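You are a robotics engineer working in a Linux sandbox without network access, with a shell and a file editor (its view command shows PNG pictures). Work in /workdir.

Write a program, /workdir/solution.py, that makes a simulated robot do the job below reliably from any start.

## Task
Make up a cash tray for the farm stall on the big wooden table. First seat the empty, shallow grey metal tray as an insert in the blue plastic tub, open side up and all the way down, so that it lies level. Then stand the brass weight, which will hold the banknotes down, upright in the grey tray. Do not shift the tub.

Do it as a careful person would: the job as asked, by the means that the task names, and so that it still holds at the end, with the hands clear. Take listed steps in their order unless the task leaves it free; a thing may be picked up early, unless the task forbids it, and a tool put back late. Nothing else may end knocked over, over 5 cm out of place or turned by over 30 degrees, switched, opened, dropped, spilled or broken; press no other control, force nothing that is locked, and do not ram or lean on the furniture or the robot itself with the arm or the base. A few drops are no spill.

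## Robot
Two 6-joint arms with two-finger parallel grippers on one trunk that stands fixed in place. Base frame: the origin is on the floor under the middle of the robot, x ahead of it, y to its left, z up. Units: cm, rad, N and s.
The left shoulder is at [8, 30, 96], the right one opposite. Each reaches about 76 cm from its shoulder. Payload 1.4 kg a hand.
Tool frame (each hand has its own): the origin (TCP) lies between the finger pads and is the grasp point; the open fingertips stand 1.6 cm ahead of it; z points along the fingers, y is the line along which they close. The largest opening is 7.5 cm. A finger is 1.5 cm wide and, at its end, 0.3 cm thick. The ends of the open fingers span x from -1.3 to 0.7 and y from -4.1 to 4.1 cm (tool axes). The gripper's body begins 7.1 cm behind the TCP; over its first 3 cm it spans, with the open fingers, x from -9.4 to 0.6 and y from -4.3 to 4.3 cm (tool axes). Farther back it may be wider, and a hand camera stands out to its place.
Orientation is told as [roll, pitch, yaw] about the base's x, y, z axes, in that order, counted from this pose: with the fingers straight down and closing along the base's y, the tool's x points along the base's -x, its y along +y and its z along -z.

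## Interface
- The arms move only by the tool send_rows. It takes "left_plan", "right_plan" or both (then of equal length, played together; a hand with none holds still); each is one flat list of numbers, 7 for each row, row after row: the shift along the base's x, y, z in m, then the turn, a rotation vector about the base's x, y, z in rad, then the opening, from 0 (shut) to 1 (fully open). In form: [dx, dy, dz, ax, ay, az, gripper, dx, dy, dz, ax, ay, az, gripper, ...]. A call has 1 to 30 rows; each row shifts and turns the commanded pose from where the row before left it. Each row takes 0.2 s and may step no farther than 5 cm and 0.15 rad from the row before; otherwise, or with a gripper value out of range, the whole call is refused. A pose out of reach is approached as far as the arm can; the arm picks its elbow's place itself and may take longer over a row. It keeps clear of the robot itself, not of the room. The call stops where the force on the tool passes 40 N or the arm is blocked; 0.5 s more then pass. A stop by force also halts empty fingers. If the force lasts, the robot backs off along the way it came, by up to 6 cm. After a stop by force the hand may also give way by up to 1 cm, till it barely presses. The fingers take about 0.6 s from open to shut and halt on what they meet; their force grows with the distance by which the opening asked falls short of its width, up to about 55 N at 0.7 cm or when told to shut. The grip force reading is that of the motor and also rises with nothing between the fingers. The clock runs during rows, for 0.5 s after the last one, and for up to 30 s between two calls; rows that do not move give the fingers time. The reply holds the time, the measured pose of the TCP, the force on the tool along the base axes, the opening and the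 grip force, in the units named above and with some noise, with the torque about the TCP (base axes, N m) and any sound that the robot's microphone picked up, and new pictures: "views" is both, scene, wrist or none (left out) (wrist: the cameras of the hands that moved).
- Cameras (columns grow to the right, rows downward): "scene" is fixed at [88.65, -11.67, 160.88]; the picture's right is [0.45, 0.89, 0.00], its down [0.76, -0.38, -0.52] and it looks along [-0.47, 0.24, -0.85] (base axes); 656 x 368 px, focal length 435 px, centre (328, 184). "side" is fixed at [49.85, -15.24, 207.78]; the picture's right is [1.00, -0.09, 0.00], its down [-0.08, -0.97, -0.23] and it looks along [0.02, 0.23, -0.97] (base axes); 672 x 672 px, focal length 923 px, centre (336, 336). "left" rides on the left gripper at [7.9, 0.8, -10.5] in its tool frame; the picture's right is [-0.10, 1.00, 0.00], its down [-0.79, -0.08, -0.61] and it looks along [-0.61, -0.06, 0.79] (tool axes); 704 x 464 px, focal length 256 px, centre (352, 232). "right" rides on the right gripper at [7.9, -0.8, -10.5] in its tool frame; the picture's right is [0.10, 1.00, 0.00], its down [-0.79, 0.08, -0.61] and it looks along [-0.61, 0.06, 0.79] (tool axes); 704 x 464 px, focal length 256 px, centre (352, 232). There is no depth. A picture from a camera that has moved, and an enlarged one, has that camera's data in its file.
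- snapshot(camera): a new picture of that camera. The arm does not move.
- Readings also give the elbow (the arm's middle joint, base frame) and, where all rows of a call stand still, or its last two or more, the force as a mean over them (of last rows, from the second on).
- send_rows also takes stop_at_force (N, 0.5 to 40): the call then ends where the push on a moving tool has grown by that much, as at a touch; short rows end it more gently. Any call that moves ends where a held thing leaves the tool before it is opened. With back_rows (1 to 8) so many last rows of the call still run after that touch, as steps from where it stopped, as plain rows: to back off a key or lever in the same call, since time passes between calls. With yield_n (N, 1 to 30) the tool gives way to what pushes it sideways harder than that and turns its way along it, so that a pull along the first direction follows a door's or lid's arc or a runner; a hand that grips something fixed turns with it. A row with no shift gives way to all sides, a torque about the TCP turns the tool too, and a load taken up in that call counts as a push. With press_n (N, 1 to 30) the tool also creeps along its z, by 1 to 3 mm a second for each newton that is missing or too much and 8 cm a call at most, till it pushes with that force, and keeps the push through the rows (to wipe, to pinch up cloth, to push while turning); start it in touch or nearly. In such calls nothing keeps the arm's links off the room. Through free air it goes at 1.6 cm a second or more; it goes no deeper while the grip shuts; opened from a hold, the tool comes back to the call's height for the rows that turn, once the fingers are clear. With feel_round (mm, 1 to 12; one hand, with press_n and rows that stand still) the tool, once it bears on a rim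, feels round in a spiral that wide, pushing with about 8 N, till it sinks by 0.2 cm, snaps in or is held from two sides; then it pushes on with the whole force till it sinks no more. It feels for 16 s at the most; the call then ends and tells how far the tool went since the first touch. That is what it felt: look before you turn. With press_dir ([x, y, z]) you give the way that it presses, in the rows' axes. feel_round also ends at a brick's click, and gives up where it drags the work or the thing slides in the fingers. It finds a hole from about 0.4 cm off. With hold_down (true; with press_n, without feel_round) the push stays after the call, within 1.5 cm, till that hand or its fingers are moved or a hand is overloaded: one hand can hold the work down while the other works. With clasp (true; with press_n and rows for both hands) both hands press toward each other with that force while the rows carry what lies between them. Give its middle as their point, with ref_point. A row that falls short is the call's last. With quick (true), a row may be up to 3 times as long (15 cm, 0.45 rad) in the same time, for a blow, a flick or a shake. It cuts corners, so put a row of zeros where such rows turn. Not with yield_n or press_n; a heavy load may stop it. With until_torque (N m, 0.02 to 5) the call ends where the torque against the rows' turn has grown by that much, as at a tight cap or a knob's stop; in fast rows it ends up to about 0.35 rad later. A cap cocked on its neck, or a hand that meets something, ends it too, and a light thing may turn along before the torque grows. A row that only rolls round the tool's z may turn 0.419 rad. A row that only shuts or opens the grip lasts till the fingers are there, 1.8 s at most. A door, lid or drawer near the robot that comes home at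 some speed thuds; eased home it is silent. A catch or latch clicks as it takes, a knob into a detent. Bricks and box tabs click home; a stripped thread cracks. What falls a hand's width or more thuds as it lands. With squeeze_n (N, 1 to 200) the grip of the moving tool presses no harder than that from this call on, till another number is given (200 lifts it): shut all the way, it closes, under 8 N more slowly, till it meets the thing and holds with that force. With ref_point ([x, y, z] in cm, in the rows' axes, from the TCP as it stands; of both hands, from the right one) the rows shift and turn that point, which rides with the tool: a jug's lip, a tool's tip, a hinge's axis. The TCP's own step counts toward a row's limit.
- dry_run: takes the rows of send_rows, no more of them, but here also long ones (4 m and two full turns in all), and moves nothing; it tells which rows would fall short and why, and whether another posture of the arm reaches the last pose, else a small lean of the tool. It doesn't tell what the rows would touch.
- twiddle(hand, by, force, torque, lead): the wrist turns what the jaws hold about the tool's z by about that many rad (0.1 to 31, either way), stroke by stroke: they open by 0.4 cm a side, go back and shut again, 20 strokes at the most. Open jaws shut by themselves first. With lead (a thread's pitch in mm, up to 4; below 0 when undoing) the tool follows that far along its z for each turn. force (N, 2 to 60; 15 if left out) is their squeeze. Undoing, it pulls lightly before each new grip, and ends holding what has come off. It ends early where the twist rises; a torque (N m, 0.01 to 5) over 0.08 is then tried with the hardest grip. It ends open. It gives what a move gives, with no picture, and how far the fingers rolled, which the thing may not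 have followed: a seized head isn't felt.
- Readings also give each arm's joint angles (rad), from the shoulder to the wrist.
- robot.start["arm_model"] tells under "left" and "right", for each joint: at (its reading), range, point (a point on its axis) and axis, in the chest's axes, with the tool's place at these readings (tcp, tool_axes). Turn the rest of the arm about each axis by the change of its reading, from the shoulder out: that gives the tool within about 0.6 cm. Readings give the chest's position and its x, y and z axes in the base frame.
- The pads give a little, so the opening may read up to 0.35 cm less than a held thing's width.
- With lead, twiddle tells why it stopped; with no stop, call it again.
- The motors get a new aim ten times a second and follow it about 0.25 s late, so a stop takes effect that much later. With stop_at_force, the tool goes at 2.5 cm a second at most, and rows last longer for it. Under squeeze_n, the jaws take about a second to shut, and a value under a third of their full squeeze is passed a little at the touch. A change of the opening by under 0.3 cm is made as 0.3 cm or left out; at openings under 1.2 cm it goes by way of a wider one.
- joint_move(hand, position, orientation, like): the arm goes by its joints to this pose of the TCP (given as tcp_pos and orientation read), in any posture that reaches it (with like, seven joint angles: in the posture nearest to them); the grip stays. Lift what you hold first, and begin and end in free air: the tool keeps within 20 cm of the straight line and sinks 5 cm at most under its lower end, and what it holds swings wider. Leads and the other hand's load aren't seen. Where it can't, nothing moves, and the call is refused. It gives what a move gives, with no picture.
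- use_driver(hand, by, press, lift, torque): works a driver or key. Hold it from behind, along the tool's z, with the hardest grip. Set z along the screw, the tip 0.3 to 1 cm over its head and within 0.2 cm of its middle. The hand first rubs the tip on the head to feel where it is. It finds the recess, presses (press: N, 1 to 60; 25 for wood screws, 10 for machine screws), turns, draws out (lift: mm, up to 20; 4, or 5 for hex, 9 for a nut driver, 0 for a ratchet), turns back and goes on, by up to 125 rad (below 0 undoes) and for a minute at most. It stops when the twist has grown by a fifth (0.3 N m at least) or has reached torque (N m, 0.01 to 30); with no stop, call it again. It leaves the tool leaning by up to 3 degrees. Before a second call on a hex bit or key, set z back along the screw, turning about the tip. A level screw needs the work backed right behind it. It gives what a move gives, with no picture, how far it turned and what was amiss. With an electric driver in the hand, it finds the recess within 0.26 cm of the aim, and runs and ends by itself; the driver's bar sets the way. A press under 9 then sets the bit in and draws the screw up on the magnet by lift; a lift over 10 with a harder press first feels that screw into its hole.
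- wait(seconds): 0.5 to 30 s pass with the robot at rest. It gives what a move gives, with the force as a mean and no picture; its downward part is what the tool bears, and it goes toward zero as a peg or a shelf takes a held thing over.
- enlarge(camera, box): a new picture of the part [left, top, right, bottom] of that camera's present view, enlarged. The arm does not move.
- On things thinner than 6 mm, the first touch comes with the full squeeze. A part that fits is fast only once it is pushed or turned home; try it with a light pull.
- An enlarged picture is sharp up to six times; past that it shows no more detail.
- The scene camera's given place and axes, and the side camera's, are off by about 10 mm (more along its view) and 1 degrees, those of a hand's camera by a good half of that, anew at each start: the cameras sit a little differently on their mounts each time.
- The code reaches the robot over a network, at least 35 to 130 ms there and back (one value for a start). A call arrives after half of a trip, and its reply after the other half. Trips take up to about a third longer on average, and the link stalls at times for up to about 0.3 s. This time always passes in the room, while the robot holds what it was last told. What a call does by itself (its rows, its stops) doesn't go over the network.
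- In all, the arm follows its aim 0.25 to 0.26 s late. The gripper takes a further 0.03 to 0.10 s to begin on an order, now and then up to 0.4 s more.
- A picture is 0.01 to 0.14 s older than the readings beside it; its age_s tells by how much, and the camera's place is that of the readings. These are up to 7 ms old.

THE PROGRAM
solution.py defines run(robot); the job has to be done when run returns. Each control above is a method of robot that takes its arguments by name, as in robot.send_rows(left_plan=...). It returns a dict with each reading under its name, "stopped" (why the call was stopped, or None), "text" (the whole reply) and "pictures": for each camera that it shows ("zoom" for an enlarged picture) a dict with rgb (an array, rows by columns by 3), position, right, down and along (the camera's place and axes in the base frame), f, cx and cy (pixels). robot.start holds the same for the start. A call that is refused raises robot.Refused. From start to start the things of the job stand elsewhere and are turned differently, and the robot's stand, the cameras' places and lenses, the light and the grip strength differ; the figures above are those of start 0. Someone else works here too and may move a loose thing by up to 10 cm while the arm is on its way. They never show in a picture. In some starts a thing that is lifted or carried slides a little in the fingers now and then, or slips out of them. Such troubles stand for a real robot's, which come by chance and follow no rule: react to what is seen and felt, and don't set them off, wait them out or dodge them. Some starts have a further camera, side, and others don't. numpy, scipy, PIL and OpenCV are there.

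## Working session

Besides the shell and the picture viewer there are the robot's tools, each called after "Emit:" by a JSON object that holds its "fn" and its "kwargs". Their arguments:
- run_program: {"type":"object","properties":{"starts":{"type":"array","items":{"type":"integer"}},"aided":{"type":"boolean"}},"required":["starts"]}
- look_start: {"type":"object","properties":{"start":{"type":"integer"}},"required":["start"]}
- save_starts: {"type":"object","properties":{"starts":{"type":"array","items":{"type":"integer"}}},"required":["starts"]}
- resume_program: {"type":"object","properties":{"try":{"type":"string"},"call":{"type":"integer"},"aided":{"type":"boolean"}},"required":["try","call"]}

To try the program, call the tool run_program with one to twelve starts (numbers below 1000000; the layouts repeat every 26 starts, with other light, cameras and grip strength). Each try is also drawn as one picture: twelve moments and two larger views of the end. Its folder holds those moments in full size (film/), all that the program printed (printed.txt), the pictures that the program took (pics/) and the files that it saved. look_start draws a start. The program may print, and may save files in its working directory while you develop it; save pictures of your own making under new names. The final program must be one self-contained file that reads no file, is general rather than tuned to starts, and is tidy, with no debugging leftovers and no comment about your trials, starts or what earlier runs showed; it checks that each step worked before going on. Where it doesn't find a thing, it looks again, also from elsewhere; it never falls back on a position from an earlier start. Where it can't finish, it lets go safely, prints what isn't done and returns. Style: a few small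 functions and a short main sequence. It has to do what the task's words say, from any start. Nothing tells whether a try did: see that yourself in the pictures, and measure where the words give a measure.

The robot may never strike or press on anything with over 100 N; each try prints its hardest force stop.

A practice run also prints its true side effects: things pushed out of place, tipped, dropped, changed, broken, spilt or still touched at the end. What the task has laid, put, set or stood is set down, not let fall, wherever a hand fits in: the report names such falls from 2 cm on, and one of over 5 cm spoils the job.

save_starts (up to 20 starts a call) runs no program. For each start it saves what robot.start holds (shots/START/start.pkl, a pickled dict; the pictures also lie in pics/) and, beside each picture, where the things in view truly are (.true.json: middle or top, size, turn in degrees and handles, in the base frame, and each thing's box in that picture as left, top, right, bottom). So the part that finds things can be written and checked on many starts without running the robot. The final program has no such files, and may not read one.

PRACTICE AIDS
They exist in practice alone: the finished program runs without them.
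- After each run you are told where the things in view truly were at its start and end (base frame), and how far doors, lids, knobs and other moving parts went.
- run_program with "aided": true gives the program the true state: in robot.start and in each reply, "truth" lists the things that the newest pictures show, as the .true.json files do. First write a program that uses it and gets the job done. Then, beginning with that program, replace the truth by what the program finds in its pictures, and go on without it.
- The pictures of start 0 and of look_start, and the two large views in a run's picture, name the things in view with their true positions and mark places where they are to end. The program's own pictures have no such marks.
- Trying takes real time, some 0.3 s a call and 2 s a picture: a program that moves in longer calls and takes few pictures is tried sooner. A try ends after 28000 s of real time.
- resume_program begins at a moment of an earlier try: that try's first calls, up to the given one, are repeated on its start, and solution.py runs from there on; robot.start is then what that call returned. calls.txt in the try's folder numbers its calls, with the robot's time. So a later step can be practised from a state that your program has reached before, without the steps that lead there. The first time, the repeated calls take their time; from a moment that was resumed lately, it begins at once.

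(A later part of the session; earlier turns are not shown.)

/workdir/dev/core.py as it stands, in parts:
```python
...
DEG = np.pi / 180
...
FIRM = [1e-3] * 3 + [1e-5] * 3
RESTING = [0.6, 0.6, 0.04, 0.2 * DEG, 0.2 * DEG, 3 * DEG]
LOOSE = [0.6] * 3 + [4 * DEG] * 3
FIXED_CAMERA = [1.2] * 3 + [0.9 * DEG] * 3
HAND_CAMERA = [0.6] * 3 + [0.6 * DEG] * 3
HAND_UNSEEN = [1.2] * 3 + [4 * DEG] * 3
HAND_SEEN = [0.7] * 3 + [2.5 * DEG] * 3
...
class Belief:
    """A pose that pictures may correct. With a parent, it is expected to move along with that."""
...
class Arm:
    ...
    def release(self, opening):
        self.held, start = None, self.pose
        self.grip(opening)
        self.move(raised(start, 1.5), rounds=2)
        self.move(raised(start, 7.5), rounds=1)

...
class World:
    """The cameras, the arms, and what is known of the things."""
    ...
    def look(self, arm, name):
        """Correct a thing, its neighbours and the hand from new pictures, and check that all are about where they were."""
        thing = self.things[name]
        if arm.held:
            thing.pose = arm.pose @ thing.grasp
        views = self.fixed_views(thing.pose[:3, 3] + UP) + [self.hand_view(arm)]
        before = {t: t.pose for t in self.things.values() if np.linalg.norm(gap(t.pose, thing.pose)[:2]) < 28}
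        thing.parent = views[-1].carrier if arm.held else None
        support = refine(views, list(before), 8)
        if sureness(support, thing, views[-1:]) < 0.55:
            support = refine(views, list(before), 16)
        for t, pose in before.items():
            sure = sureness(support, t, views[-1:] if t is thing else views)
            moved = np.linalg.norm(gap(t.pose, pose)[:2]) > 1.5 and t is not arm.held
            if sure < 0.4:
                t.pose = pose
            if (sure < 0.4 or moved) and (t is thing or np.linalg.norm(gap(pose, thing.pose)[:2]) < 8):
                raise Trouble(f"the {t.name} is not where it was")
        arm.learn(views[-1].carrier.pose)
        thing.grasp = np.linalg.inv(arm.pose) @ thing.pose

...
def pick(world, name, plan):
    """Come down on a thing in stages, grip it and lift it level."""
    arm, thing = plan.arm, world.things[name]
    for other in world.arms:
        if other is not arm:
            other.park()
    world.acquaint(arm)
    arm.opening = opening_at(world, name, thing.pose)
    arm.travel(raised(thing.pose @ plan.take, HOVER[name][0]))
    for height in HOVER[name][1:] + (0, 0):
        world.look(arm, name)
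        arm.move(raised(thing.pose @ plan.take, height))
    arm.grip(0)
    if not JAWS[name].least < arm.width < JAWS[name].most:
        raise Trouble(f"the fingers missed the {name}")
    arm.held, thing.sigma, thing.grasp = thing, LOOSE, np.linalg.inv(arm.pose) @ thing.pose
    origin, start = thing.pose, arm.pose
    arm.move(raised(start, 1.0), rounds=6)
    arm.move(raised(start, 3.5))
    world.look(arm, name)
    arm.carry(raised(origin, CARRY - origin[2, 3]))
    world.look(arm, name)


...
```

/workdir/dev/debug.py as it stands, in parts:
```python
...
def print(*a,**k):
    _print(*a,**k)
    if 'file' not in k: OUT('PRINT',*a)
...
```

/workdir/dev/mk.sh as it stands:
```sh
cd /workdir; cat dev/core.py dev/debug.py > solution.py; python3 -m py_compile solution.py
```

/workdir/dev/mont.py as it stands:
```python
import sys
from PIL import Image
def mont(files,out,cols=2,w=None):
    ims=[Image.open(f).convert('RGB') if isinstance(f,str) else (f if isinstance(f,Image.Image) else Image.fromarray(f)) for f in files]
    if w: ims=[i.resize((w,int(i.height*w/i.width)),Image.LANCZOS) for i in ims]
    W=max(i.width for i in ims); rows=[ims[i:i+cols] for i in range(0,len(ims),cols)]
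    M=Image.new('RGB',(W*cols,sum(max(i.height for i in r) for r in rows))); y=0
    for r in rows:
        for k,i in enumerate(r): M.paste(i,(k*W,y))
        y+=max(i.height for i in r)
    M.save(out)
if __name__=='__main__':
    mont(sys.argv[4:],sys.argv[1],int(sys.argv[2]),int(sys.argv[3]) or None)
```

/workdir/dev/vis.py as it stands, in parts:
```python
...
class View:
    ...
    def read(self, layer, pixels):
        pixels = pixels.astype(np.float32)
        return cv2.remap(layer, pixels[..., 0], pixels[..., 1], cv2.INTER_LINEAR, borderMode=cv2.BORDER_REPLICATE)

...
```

```bash
cd /workdir; cat runs/007_start1/out.txt; ls runs/007_start1
```

```text
   move left z=101.0 calls 1 err [-0.09 -0.01 -0.11][0.1 0.5 0.2] lead [0.09 0.01 0.11][-0.1 -0.5 -0.2] m 1.9
   move right z=91.0 calls 1 err [-0.26 0.05 -0.57][-0.0 1.1 0.1] lead [0.26 -0.05 0.57][0.0 -1.1 -0.1] m 8.0
   move right z=101.0 calls 2 err [-0.30 0.05 0.01][0.1 0.3 -0.0] lead [0.11 0.16 -0.06][0.1 -0.3 0.2] m 1.9
FIND call 6 tub [56.06 9.41 80.00] yaw 50.4 tilt 0.0 | err [-0.64 1.61 0.00] yaw -0.6 T tilt None
FIND call 8 tray [59.34 43.50 80.00] yaw 84.2 tilt 0.0 | err [-0.46 1.50 0.00] yaw 0.2 T tilt 0
FIND call 10 weight [47.59 -10.27 80.00] yaw -0.1 tilt 0.0 | err [-0.51 1.63 -0.05] yaw -50.1 T tilt 0
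CAL tub:0.84/0.90/0.68/0.00/0.92/0.86 tray:0.73/0.00/0.80/0.68/0.00/0.00 weight:0.65/0.00/0.00/0.00/0.72/0.75
      tub [55.99 8.19 79.99] yaw 50.4 tilt 0.0 | err [-0.71 0.39 -0.01] yaw -0.6 T tilt None
      tray [59.24 42.17 80.01] yaw 84.1 tilt 0.0 | err [-0.56 0.17 0.01] yaw 0.1 T tilt 0
      weight [47.29 -11.45 80.00] yaw -0.4 tilt 0.0 | err [-0.81 0.45 -0.05] yaw -50.4 T tilt 0
PLAN tray call 16 left tcp [-7.3 0.0 2.2] r=52.7 yaw,lean,tilt=[-11 30 0] m=7.9 -> rest [0.7 0.0 0.4] tip 0 cpu 0.0
   move left z=96.0 calls 2 err [0.14 0.07 0.09][0.1 -0.3 0.1] lead [0.10 -0.09 -0.06][0.2 0.1 0.2] m 6.8
 SURVEY left 24.0 mount [-0.58 0.10 0.27][-0.1 0.0 -0.0] hand [-0.61 0.67 0.26][-0.1 2.2 -0.6] tub:0.74 tray:0.73 weight:0.36
   move left z=91.0 calls 1 err [-0.06 -0.20 0.34][0.2 0.1 0.5] lead [0.16 0.11 -0.42][-0.1 0.1 -0.3] m 5.7
   move left z=88.2 calls 2 err [-0.16 0.04 -0.39][0.0 0.3 0.0] lead [-0.00 0.14 -0.51][-0.4 0.3 0.1] m 7.0
 LOOK 0 call 26 t=18.7 cpu 0.4 left tray:0.79/0.70/0.75 hand+[0.03 -0.65 -0.51][0.3 0.3 0.3] w=3.19
      tray [59.25 42.18 80.02] yaw 84.0 tilt 0.1 | err [-0.55 0.18 0.02] yaw -0.0 T tilt 0
   move left z=84.5 calls 2 err [0.04 0.00 -0.02][-0.2 0.0 -0.0] lead [-0.22 0.08 -0.76][-0.2 0.7 -0.4] m 7.8
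 LOOK 1 call 31 t=21.2 cpu 0.5 left tray:0.79/0.70/0.72 hand+[0.08 -0.02 -0.01][0.1 -0.4 0.2] w=3.19
      tray [59.25 42.18 80.03] yaw 84.0 tilt 0.1 | err [-0.55 0.18 0.03] yaw -0.0 T tilt 0
   move left z=82.2 calls 1 err [-0.04 -0.02 0.07][0.1 -0.0 -0.1] lead [-0.25 0.09 -0.80][-0.3 0.8 -0.3] m 8.2
 LOOK 2 call 35 t=23.0 cpu 0.4 left tray:0.79/0.70/0.66 hand+[-0.04 0.05 -0.04][-0.2 0.1 0.0] w=3.19
      tray [59.25 42.18 80.03] yaw 84.0 tilt 0.1 | err [-0.54 0.18 0.03] yaw 0.0 T tilt 0
   move left z=82.2 calls 0 err [-0.09 0.03 0.03][-0.1 0.1 -0.1] lead [-0.29 0.10 -0.70][-0.2 0.7 -0.4] m 8.2
   grip 0 -> 0.26 drift [-0.09 0.01 -0.09][0.1 -0.1 -0.3] at z=82.15
   move left z=83.2 calls 5 err [-0.07 -0.09 0.01][-0.4 0.2 0.1] lead [0.79 0.35 1.61][0.8 -2.8 0.1] m 8.0
   move left z=85.7 calls 2 err [0.03 -0.02 0.00][-0.1 -0.1 0.1] lead [0.81 0.41 2.05][1.4 -2.9 -0.1] m 7.2
 LOOK 3 call 46 t=30.5 cpu 1.1 left tray:0.84/0.74/0.54 hand+[-0.01 -0.02 -0.15][0.2 0.2 -0.2] w=0.26
      tray [59.28 42.10 83.33] yaw 83.4 tilt 0.8 | err [-0.51 0.11 0.13] yaw -0.6 T tilt 1
      grasp [0.03 0.13 -0.09][-0.3 -0.7 0.3]
   move left z=90.1 calls 2 err [-0.08 0.07 0.08][0.2 0.1 -0.2] lead [0.81 0.18 1.91][0.8 -2.7 0.3] m 5.7
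 LOOK 4 call 51 t=34.1 cpu 0.4 left tray:0.84/0.75/0.59 hand+[0.11 0.15 0.14][-0.2 -0.4 0.4] w=0.26
      tray [59.23 42.39 88.24] yaw 84.0 tilt 0.1 | err [-0.57 0.09 0.24] yaw -0.0 T tilt 1
      grasp [0.04 0.07 -0.11][-0.4 -0.8 0.5]
PLAN tray call 51 left tcp [-7.3 0.1 2.1] r=52.6 yaw,lean,tilt=[-11 31 1] m=6.0 -> rest [0.7 0.0 0.4] tip 0 cpu 0.0 r=53.0 yaw,lean,tilt=[-9 30 1] m=8.0
   move left z=90.1 calls 3 err [-0.01 0.02 0.11][0.1 -0.1 0.0] lead [0.64 -0.30 0.33][-0.1 -1.6 -0.1] m 5.6
 LOOK 5 call 57 t=40.2 cpu 1.0 left tub:0.80/0.88/0.63 tray:0.70/0.68/0.68 weight:0.75/0.00/0.62 hand+[-0.06 0.69 0.07][-0.1 1.2 -0.2] w=0.26
      tub [55.97 8.16 79.99] yaw 50.3 tilt 0.1 | err [-0.74 0.36 -0.01] yaw -0.7 T tilt None
      tray [56.45 9.44 88.07] yaw 50.6 tilt 0.9 | err [-0.64 0.45 0.07] yaw -0.4 T tilt 0
      grasp [-0.06 0.18 -0.12][0.2 -1.0 -0.0]
   move left z=88.0 calls 2 err [0.01 -0.07 0.01][-0.0 -0.1 -0.1] lead [0.49 -0.08 -0.02][0.3 -1.2 0.1] m 6.4
 LOOK 6 call 62 t=43.3 cpu 1.0 left tub:0.83/0.90/0.75 tray:0.61/0.70/0.67 weight:0.73/0.00/0.64 hand+[-0.12 0.27 -0.03][-0.8 -1.3 -0.1] w=0.26
      tub [55.98 8.17 79.98] yaw 50.4 tilt 0.2 | err [-0.73 0.37 -0.02] yaw -0.6 T tilt None
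      tray [56.49 8.72 85.92] yaw 49.7 tilt 2.5 | err [-0.76 0.43 0.02] yaw -0.3 T tilt 1
      grasp [-0.01 0.28 0.07][0.7 -0.2 0.5]
   move left z=85.6 calls 2 err [0.01 0.08 -0.12][0.2 -0.1 0.0] lead [0.75 -0.36 0.57][-0.4 -1.5 0.1] m 5.8
 LOOK 7 call 67 t=46.5 cpu 1.1 left tub:0.81/0.90/0.78 tray:0.57/0.72/0.67 weight:0.75/0.00/0.64 hand+[0.04 -0.23 -0.13][-0.1 -0.7 -0.2] w=0.26
      tub [55.97 8.17 79.99] yaw 50.4 tilt 0.3 | err [-0.73 0.37 -0.01] yaw -0.6 T tilt None
      tray [56.52 8.62 83.24] yaw 50.4 tilt 0.5 | err [-0.69 0.42 0.04] yaw -0.6 T tilt 1
      grasp [-0.09 0.26 -0.02][0.6 -0.7 0.4]
   move left z=83.7 calls 3 err [-0.08 0.06 -0.25][0.0 0.1 0.0] lead [0.60 -0.16 0.30][-0.1 -1.2 0.1] m 6.4
 LOOK 8 call 73 t=50.2 cpu 1.0 left tub:0.82/0.90/0.75 tray:0.71/0.69/0.74 weight:0.73/0.00/0.55 hand+[0.01 -0.04 0.08][0.1 0.3 0.0] w=0.26
      tub [55.97 8.18 80.00] yaw 50.4 tilt 0.4 | err [-0.73 0.37 -0.00] yaw -0.6 T tilt None
      tray [56.31 8.68 81.13] yaw 50.8 tilt 0.5 | err [-0.68 0.38 0.13] yaw -0.2 T tilt 1
      grasp [-0.05 0.34 0.19][0.6 -1.2 -0.1]
   move left z=82.9 calls 3 err [0.13 -0.10 0.06][-0.4 -0.3 0.2] lead [0.30 0.42 -0.22][1.1 -0.9 -0.1] m 7.0
   grip 0.9 -> 0.9 drift [0.02 0.03 0.00][-0.1 0.1 -0.0] at z=82.92
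   move left z=84.4 calls 2 err [-0.07 -0.07 -0.14][0.2 0.2 -0.1] lead [0.40 -0.12 1.10][-0.5 -1.4 0.1] m 6.4
   move left z=90.4 calls 1 err [0.09 -0.10 -0.01][-0.0 -0.2 -0.1] lead [0.31 -0.02 1.11][-0.5 -1.2 0.2] m 4.5
 LOOK 9 call 84 t=59.8 cpu 0.9 left tub:0.85/0.89/0.86 tray:0.76/0.71/0.71 weight:0.73/0.00/0.67 hand+[0.11 0.20 -0.03][0.0 0.2 0.3] w=0.9
      tub [55.98 8.18 79.99] yaw 50.4 tilt 0.4 | err [-0.73 0.37 -0.01] yaw -0.6 T tilt None
      tray [56.60 8.63 80.55] yaw 50.5 tilt 0.5 | err [-0.69 0.34 0.15] yaw -0.5 T tilt 0
PLAN weight call 84 left tcp [0.0 0.0 2.4] r=58.5 yaw,lean,tilt=[-5 40 -0] m=5.7 -> rest [0.0 0.0 0.3] tip 0 cpu 0.1
   move left z=91.0 calls 1 err [0.05 -0.04 0.42][-0.2 -0.1 -0.0] lead [0.20 -0.01 0.70][-0.2 -1.0 0.1] m 4.2
   move left z=91.0 calls 1 err [-0.03 0.15 1.00][-0.2 -0.9 -0.1] lead [0.22 -0.21 -0.30][-0.2 -0.1 0.2] m 3.5
   move left z=89.9 calls 2 err [0.04 -0.10 -0.07][-0.0 -0.0 0.1] lead [-0.13 0.17 -0.98][0.5 0.7 -0.0] m 3.9
 LOOK 10 call 91 t=65.5 cpu 0.6 left tub:0.92/0.86/0.73 tray:0.75/0.00/0.32 weight:0.70/0.00/0.82 hand+[0.12 0.28 -0.20][0.3 -0.2 0.6] w=7.51
      tray [56.50 8.56 80.39] yaw 50.8 tilt 0.0 | err [-0.80 0.26 -0.01] yaw -0.2 T tilt 0
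      weight [47.24 -11.52 80.00] yaw -2.4 tilt 0.1 | err [-0.86 0.38 -0.05] yaw -52.4 T tilt 0
   move left z=86.9 calls 3 err [-0.12 0.08 -0.43][0.4 0.3 -0.0] lead [0.07 -0.05 -0.17][-0.4 0.1 -0.3] m 4.6
 LOOK 11 call 97 t=68.9 cpu 0.5 left tub:0.92/0.86/0.71 tray:0.76/0.00/0.00 weight:0.63/0.00/0.77 hand+[0.09 -0.01 -0.05][-0.0 0.3 0.1] w=7.51
      tray [56.50 8.55 80.39] yaw 50.8 tilt 0.0 | err [-0.80 0.25 -0.01] yaw -0.2 T tilt 0
      weight [47.26 -11.53 80.00] yaw -2.4 tilt 0.1 | err [-0.84 0.37 -0.05] yaw -52.4 T tilt 0
   move left z=82.4 calls 2 err [-0.03 -0.09 -0.04][-0.3 -0.0 -0.1] lead [-0.13 0.26 -1.05][0.8 0.5 -0.2] m 5.6
 LOOK 12 call 102 t=72.0 cpu 0.5 left tub:0.92/0.86/0.67 tray:0.76/0.00/0.00 weight:0.00/0.00/0.70 hand+[0.07 0.05 0.06][-0.5 0.4 -0.2] w=7.51
      tray [56.50 8.55 80.39] yaw 50.8 tilt 0.0 | err [-0.80 0.25 -0.01] yaw -0.2 T tilt 0
      weight [47.31 -11.61 80.00] yaw -2.4 tilt 0.1 | err [-0.79 0.30 -0.05] yaw -52.4 T tilt 0
   move left z=82.4 calls 3 err [-0.01 0.04 -0.23][0.4 -0.2 0.2] lead [-0.01 -0.07 -0.14][0.3 -0.2 -0.3] m 5.3
   grip 0 -> 4.23 drift [0.02 -0.06 0.04][0.0 0.0 -0.2] at z=82.20
   move left z=83.2 calls 6 err [-0.12 0.18 -0.50][0.7 0.5 0.0] lead [1.60 -1.80 4.59][-5.6 -5.4 0.0] m 4.9
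   move left z=85.7 calls 3 err [0.16 -0.14 0.38][-0.3 -0.2 -0.0] lead [1.25 -1.44 4.84][-5.4 -5.2 -0.0] m 4.4
 LOOK 13 call 118 t=84.5 cpu 0.6 left tub:0.91/0.86/0.73 tray:0.71/0.00/0.00 weight:0.58/0.00/0.70 hand+[-0.07 0.10 -0.44][0.9 -0.6 0.1] w=4.23
      tray [56.49 8.55 80.39] yaw 50.8 tilt 0.0 | err [-0.81 0.25 -0.01] yaw -0.2 T tilt 0
      weight [47.41 -11.65 83.42] yaw -2.5 tilt 1.0 | err [-0.81 0.20 -0.13] yaw -52.5 T tilt 1
      grasp [0.01 0.03 -0.18][0.0 -0.5 0.1]
   move left z=90.2 calls 2 err [-0.01 0.00 -0.10][0.4 0.2 0.0] lead [1.19 -1.26 5.34][-6.2 -5.4 -0.2] m 3.1
 LOOK 14 call 123 t=87.6 cpu 0.5 left tub:0.90/0.86/0.75 tray:0.69/0.00/0.00 weight:0.40/0.00/0.70 hand+[0.04 -0.24 -0.05][-0.2 -0.8 -0.1] w=4.23
      tray [56.50 8.54 80.39] yaw 50.5 tilt 0.0 | err [-0.80 0.24 -0.01] yaw -0.5 T tilt 0
      weight [47.36 -11.81 87.85] yaw -2.7 tilt 0.6 | err [-0.66 0.16 -0.30] yaw -53.7 T tilt 2
      grasp [0.01 0.03 -0.17][-0.4 -0.8 0.4]
PLAN weight call 123 left tcp [0.0 0.0 2.2] r=58.8 yaw,lean,tilt=[-5 41 1] m=3.2 -> rest [-0.0 0.0 0.3] tip 0 cpu 0.1 r=54.9 yaw,lean,tilt=[-10 41 0] m=8.9
   move left z=90.2 calls 3 err [-0.01 0.03 0.54][-0.2 -0.6 -0.0] lead [1.60 -0.60 3.17][-2.7 -5.7 -0.5] m 6.8
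 LOOK 15 call 129 t=92.9 cpu 0.8 left tub:0.81/0.88/0.83 tray:0.77/0.63/0.73 weight:0.48/0.00/0.65 hand+[-0.09 -0.16 0.43][-1.5 0.9 -0.1] w=4.23
      tray [56.66 8.67 80.42] yaw 50.6 tilt 0.1 | err [-0.64 0.37 0.02] yaw -0.4 T tilt 0
      weight [56.32 8.39 88.97] yaw 14.3 tilt 1.5 | err [-0.66 0.47 -0.08] yaw -53.7 T tilt 3
      grasp [0.07 -0.02 -0.18][-0.7 -0.8 0.6]
   move left z=88.6 calls 3 err [0.35 -0.07 0.19][0.3 -0.3 0.1] lead [1.76 -0.61 3.07][-2.2 -5.7 0.0] m 7.0
 LOOK 16 call 135 t=96.6 cpu 0.8 left tub:0.81/0.88/0.78 tray:0.77/0.65/0.81 weight:0.48/0.00/0.63 hand+[0.32 -0.02 -0.02][0.2 0.2 0.2] w=4.23
      tray [56.66 8.67 80.46] yaw 50.7 tilt 0.1 | err [-0.64 0.37 0.06] yaw -0.3 T tilt 0
      weight [57.19 8.74 86.55] yaw 14.7 tilt 1.6 | err [-0.56 0.37 -0.10] yaw -53.3 T tilt 3
      grasp [0.15 -0.15 -0.19][-1.8 -1.6 0.8]
   move left z=86.0 calls 3 err [-0.07 0.06 -0.23][-0.0 0.2 -0.1] lead [2.22 -1.00 3.99][-3.1 -6.8 0.2] m 8.7
 LOOK 17 call 141 t=100.2 cpu 0.9 left tub:0.80/0.89/0.72 tray:0.76/0.67/0.77 weight:0.51/0.00/0.59 hand+[0.07 -0.22 -0.01][0.3 -0.0 -0.2] w=4.23
      tray [56.65 8.66 80.46] yaw 50.6 tilt 0.1 | err [-0.65 0.36 0.06] yaw -0.4 T tilt 0
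      weight [56.67 8.63 83.41] yaw 14.3 tilt 1.8 | err [-0.52 0.34 -0.14] yaw -53.7 T tilt 6
      grasp [0.12 -0.18 -0.02][-3.4 -1.4 0.9]
   move left z=84.4 calls 3 err [-0.02 -0.03 0.18][-0.2 -0.3 0.0] lead [1.80 -0.51 2.37][-2.3 -4.7 0.0] m 9.6
 LOOK 18 call 147 t=103.9 cpu 0.8 left tub:0.80/0.90/0.74 tray:0.76/0.70/0.69 weight:0.60/0.00/0.55 hand+[0.11 -0.11 0.06][0.0 -0.1 0.1] w=4.23
      tray [56.64 8.66 80.46] yaw 50.7 tilt 0.2 | err [-0.66 0.36 0.06] yaw -0.3 T tilt 0
      weight [56.67 8.52 82.19] yaw 14.6 tilt 0.3 | err [-0.52 0.33 -0.16] yaw -53.4 T tilt 8
      grasp [0.18 -0.20 0.05][-3.6 -2.0 1.0]
   move left z=83.4 calls 2 err [0.13 -0.04 -0.02][-0.2 -0.3 0.1] lead [1.74 -0.56 2.47][-2.2 -5.1 -0.1] m 10.2
   grip 5.8 -> 5.83 drift [-0.01 -0.02 0.02][0.0 0.0 0.0] at z=83.27
   move left z=84.8 calls 2 err [0.10 0.06 0.16][-0.1 -0.2 0.0] lead [0.39 -0.17 1.08][-0.5 -1.2 -0.0] m 9.9
   move left z=90.8 calls 1 err [0.11 -0.19 -0.05][-0.2 -0.4 -0.1] lead [0.28 0.02 1.13][-0.3 -0.8 0.1] m 8.1
 LOOK 19 call 157 t=113.8 cpu 0.9 left tub:0.81/0.88/0.86 tray:0.78/0.63/0.75 weight:0.55/0.00/0.73 hand+[0.14 0.12 0.05][0.0 0.1 0.7] w=5.83
      tray [56.66 8.68 80.48] yaw 50.6 tilt 0.2 | err [-0.64 0.38 0.08] yaw -0.4 T tilt 0
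      weight [56.78 8.50 80.91] yaw 14.1 tilt 0.8 | err [-0.71 0.34 0.06] yaw -52.9 T tilt 0
   move left z=91.0 calls 1 err [-0.04 0.04 -0.03][0.1 0.0 0.0] lead [0.23 -0.03 1.18][-0.3 -0.9 -0.0] m 8.0
   move left z=101.0 calls 2 err [-0.12 -0.07 0.05][-0.3 0.2 0.1] lead [-0.16 0.15 -0.01][0.8 0.1 -0.2] m 1.9
PRINT done
END clock 121.0 calls 160
calls.txt
film
film.png
log.pkl
look00.jpg
look01.jpg
look02.jpg
look03.jpg
look04.jpg
look05.jpg
look06.jpg
look07.jpg
look08.jpg
look09.jpg
look10.jpg
look11.jpg
look12.jpg
look13.jpg
look14.jpg
look15.jpg
look16.jpg
look17.jpg
look18.jpg
look19.jpg
out.txt
pics
printed.txt
solution.py
survey_left_20.jpg
```

View /workdir/runs/007_start1/film.png

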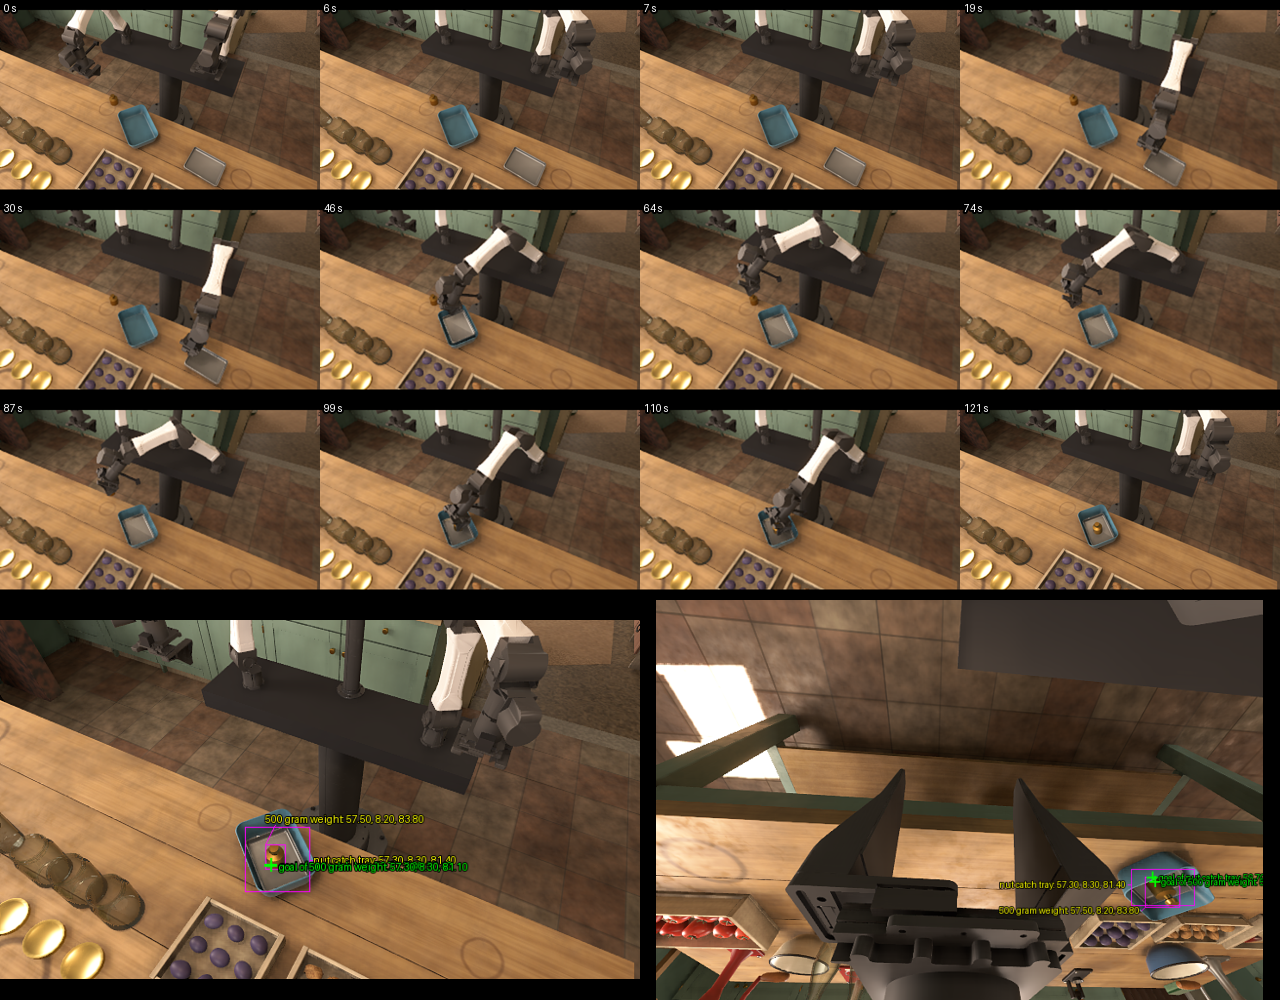

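```bash
cd /workdir; R=runs/007_start1; python3 dev/mont.py m.png 1 1600 $R/look08.jpg $R/look13.jpg $R/look18.jpg
```

```text
(no output)
```

View /workdir/m.png

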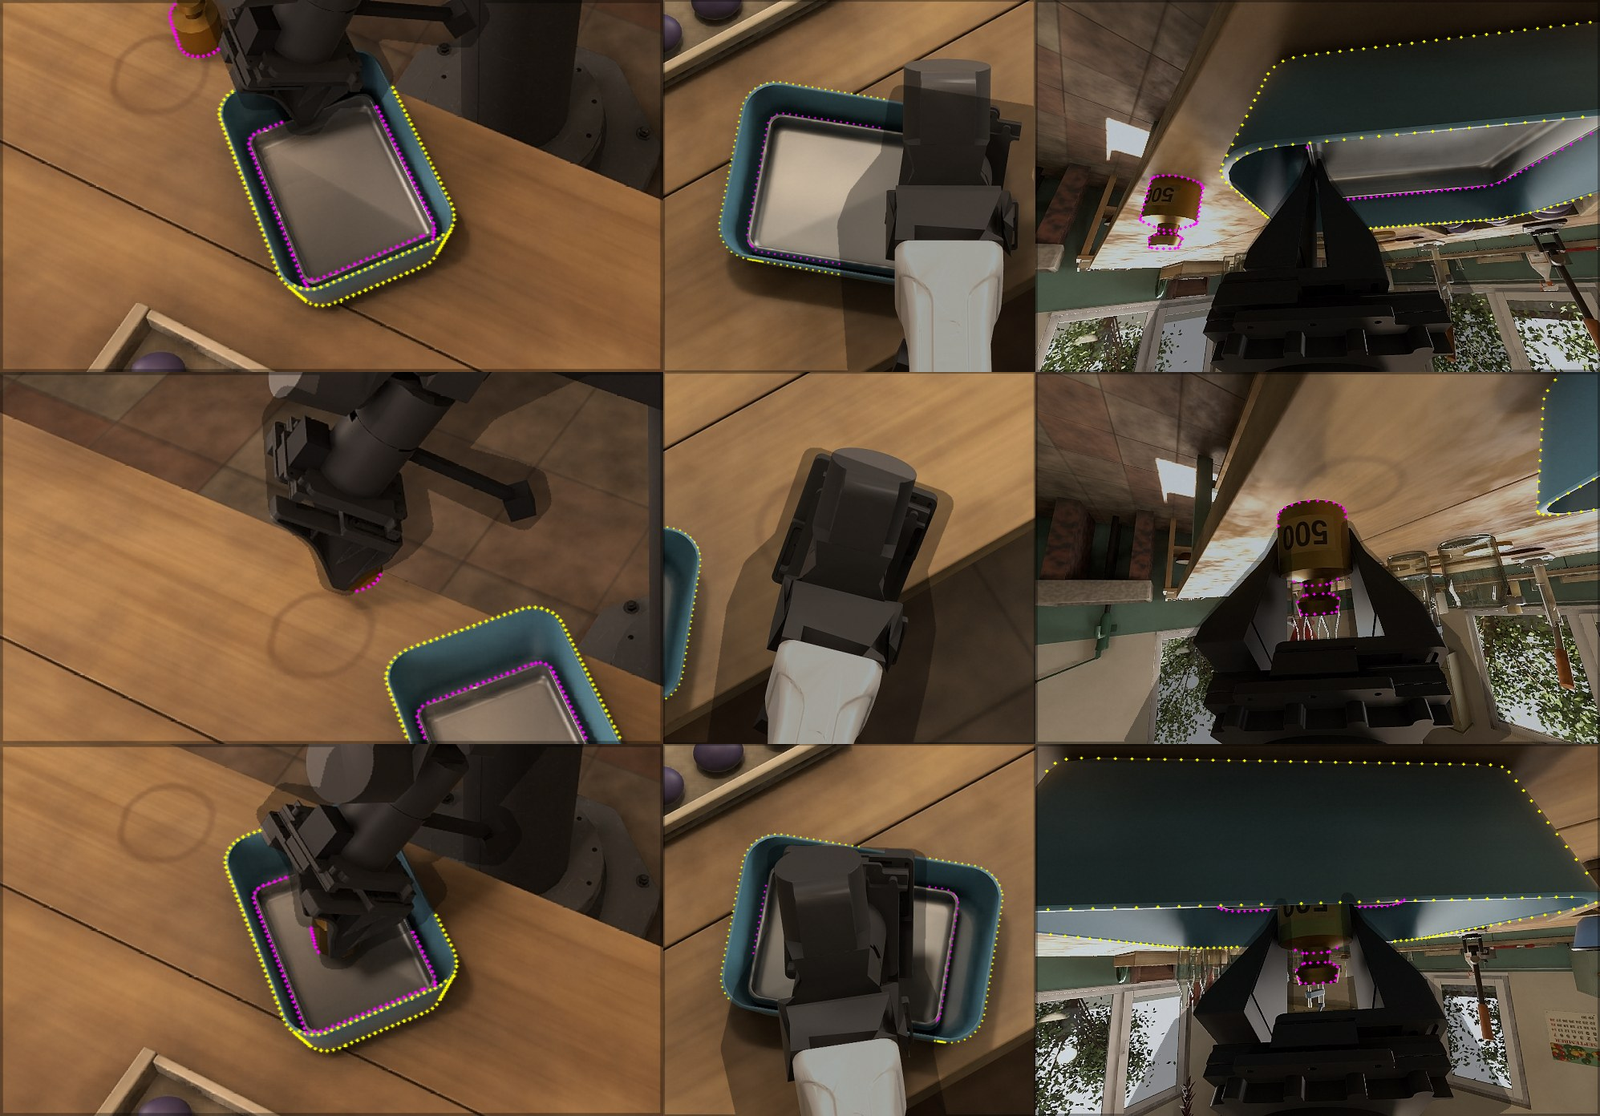

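```bash
cd /workdir; cat > dev/rep.py <<'E'
from data import *
def unpack(r):
    r=dict(r)
    if r.get('pictures'): r['pictures']={k:dict(p,rgb=cv2.imdecode(p['rgb'],1)) for k,p in r['pictures'].items()}
    return r
class Run:
    def __init__(s,path):
        st,s.log,s.looks=pickle.load(open(path+'/log.pkl','rb')); s.start=unpack(st); s.i=0
    def __getattr__(s,k):
        if k not in('snapshot','enlarge'): raise AttributeError(k)
        def f(**kw):
            while s.log[s.i][0]!=k or s.log[s.i][1]['camera']!=kw['camera']: s.i+=1
            s.i+=1; return unpack(s.log[s.i-1][2])
        return f
    def world(s,n,cams=('scene','side')):
        s.i,st,arm,name,a,k=s.looks[n]; w=World(s)
        const={str(v):v for v in (FIRM,RESTING,LOOSE,HAND_SEEN,HAND_UNSEEN)}
        for nm,d in st['things'].items():
            t=w.things[nm]=Belief(d['pose'],const.get(str(d['sigma']),d['sigma']),nm); t.grasp=d['grasp']
        w.cameras={nm:Belief(p,FIRM) for nm,p in st['cams'].items() if nm in cams}
        for A,d in zip(w.arms,st['arms']):
            A.__dict__.update(d); A.held=w.things.get(d['held'])
        return w,w.arms[arm=='right'],name
    def hand(s,n):
        i,st,arm,*_=s.looks[n]
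        while s.log[i][1].get('camera')!=arm: i+=1
        r=unpack(s.log[i][2]); return r['pictures'][arm],r.get('truth')
E
cat > dev/t.py <<'E'
from rep import *
r=Run('runs/007_start1'); ims=[]
for n in range(12,19):
    p,t=r.hand(n); ims.append(cv2.resize(p['rgb'][140:330,285:425],None,fx=2,fy=2,interpolation=cv2.INTER_CUBIC))
    print([x for x in t if 'weight' in x['name']])
ims=[np.clip(255*(i/255)**0.6,0,255).astype(np.uint8) for i in ims]
for i in ims: i[::40,::6]=(0,255,255)
mont(ims,'m.png',7)
E
python3 dev/t.py
```

```text
[{'name': '500 gram weight', 'centre': [48.1, -11.9, 83.0], 'size': [4.3, 4.3, 5.9], 'yaw': -130.0, 'tilt': 0, 'foot_top_z': [80.0, 85.9]}]
[{'name': '500 gram weight', 'centre': [48.2, -11.9, 86.5], 'size': [4.3, 4.3, 5.9], 'yaw': -130.0, 'tilt': 1, 'foot_top_z': [83.5, 89.6]}]
[{'name': '500 gram weight', 'centre': [48.0, -12.0, 91.1], 'size': [4.3, 4.3, 5.9], 'yaw': -129.0, 'tilt': 2, 'foot_top_z': [88.1, 94.2]}]
[{'name': '500 gram weight', 'centre': [57.0, 8.0, 92.0], 'size': [4.3, 4.3, 5.9], 'yaw': -112.0, 'tilt': 3, 'foot_top_z': [88.9, 95.1]}]
[{'name': '500 gram weight', 'centre': [57.8, 8.3, 89.6], 'size': [4.3, 4.3, 5.9], 'yaw': -112.0, 'tilt': 3, 'foot_top_z': [86.6, 92.7]}]
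[{'name': '500 gram weight', 'centre': [57.2, 8.2, 86.5], 'size': [4.3, 4.3, 5.9], 'yaw': -112.0, 'tilt': 6, 'foot_top_z': [83.3, 89.7]}]
[{'name': '500 gram weight', 'centre': [57.2, 8.2, 85.3], 'size': [4.3, 4.3, 5.9], 'yaw': -112.0, 'tilt': 8, 'foot_top_z': [82.0, 88.6]}]
```

View /workdir/m.png

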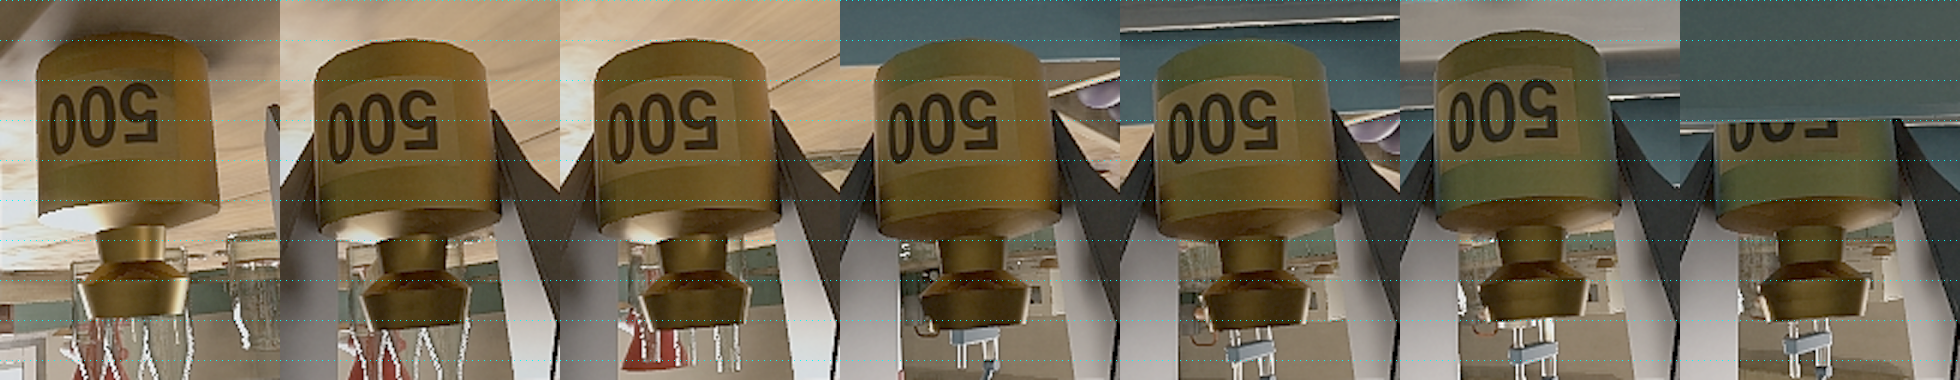

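```bash
cd /workdir; python3 - <<'E'
s=open('dev/core.py').read()
s=s.replace('''LOOSE = [0.6] * 3 + [4 * DEG] * 3
''','''LOOSE = [0.6] * 3 + [4 * DEG] * 3
HELD = {"tray": LOOSE, "weight": [0.5] * 3 + [0.4 * DEG] * 3}
''')
s=s.replace("arm.held, thing.sigma, thing.grasp = thing, LOOSE,","arm.held, thing.sigma, thing.grasp = thing, HELD[name],")
s=s.replace("    thing.pose = arm.pose @ thing.grasp\n    arm.release(","    thing.pose, thing.sigma = arm.pose @ thing.grasp, LOOSE\n    arm.release(")
open('dev/core.py','w').write(s)
E
sh dev/mk.sh
```

```text
(no output)
```

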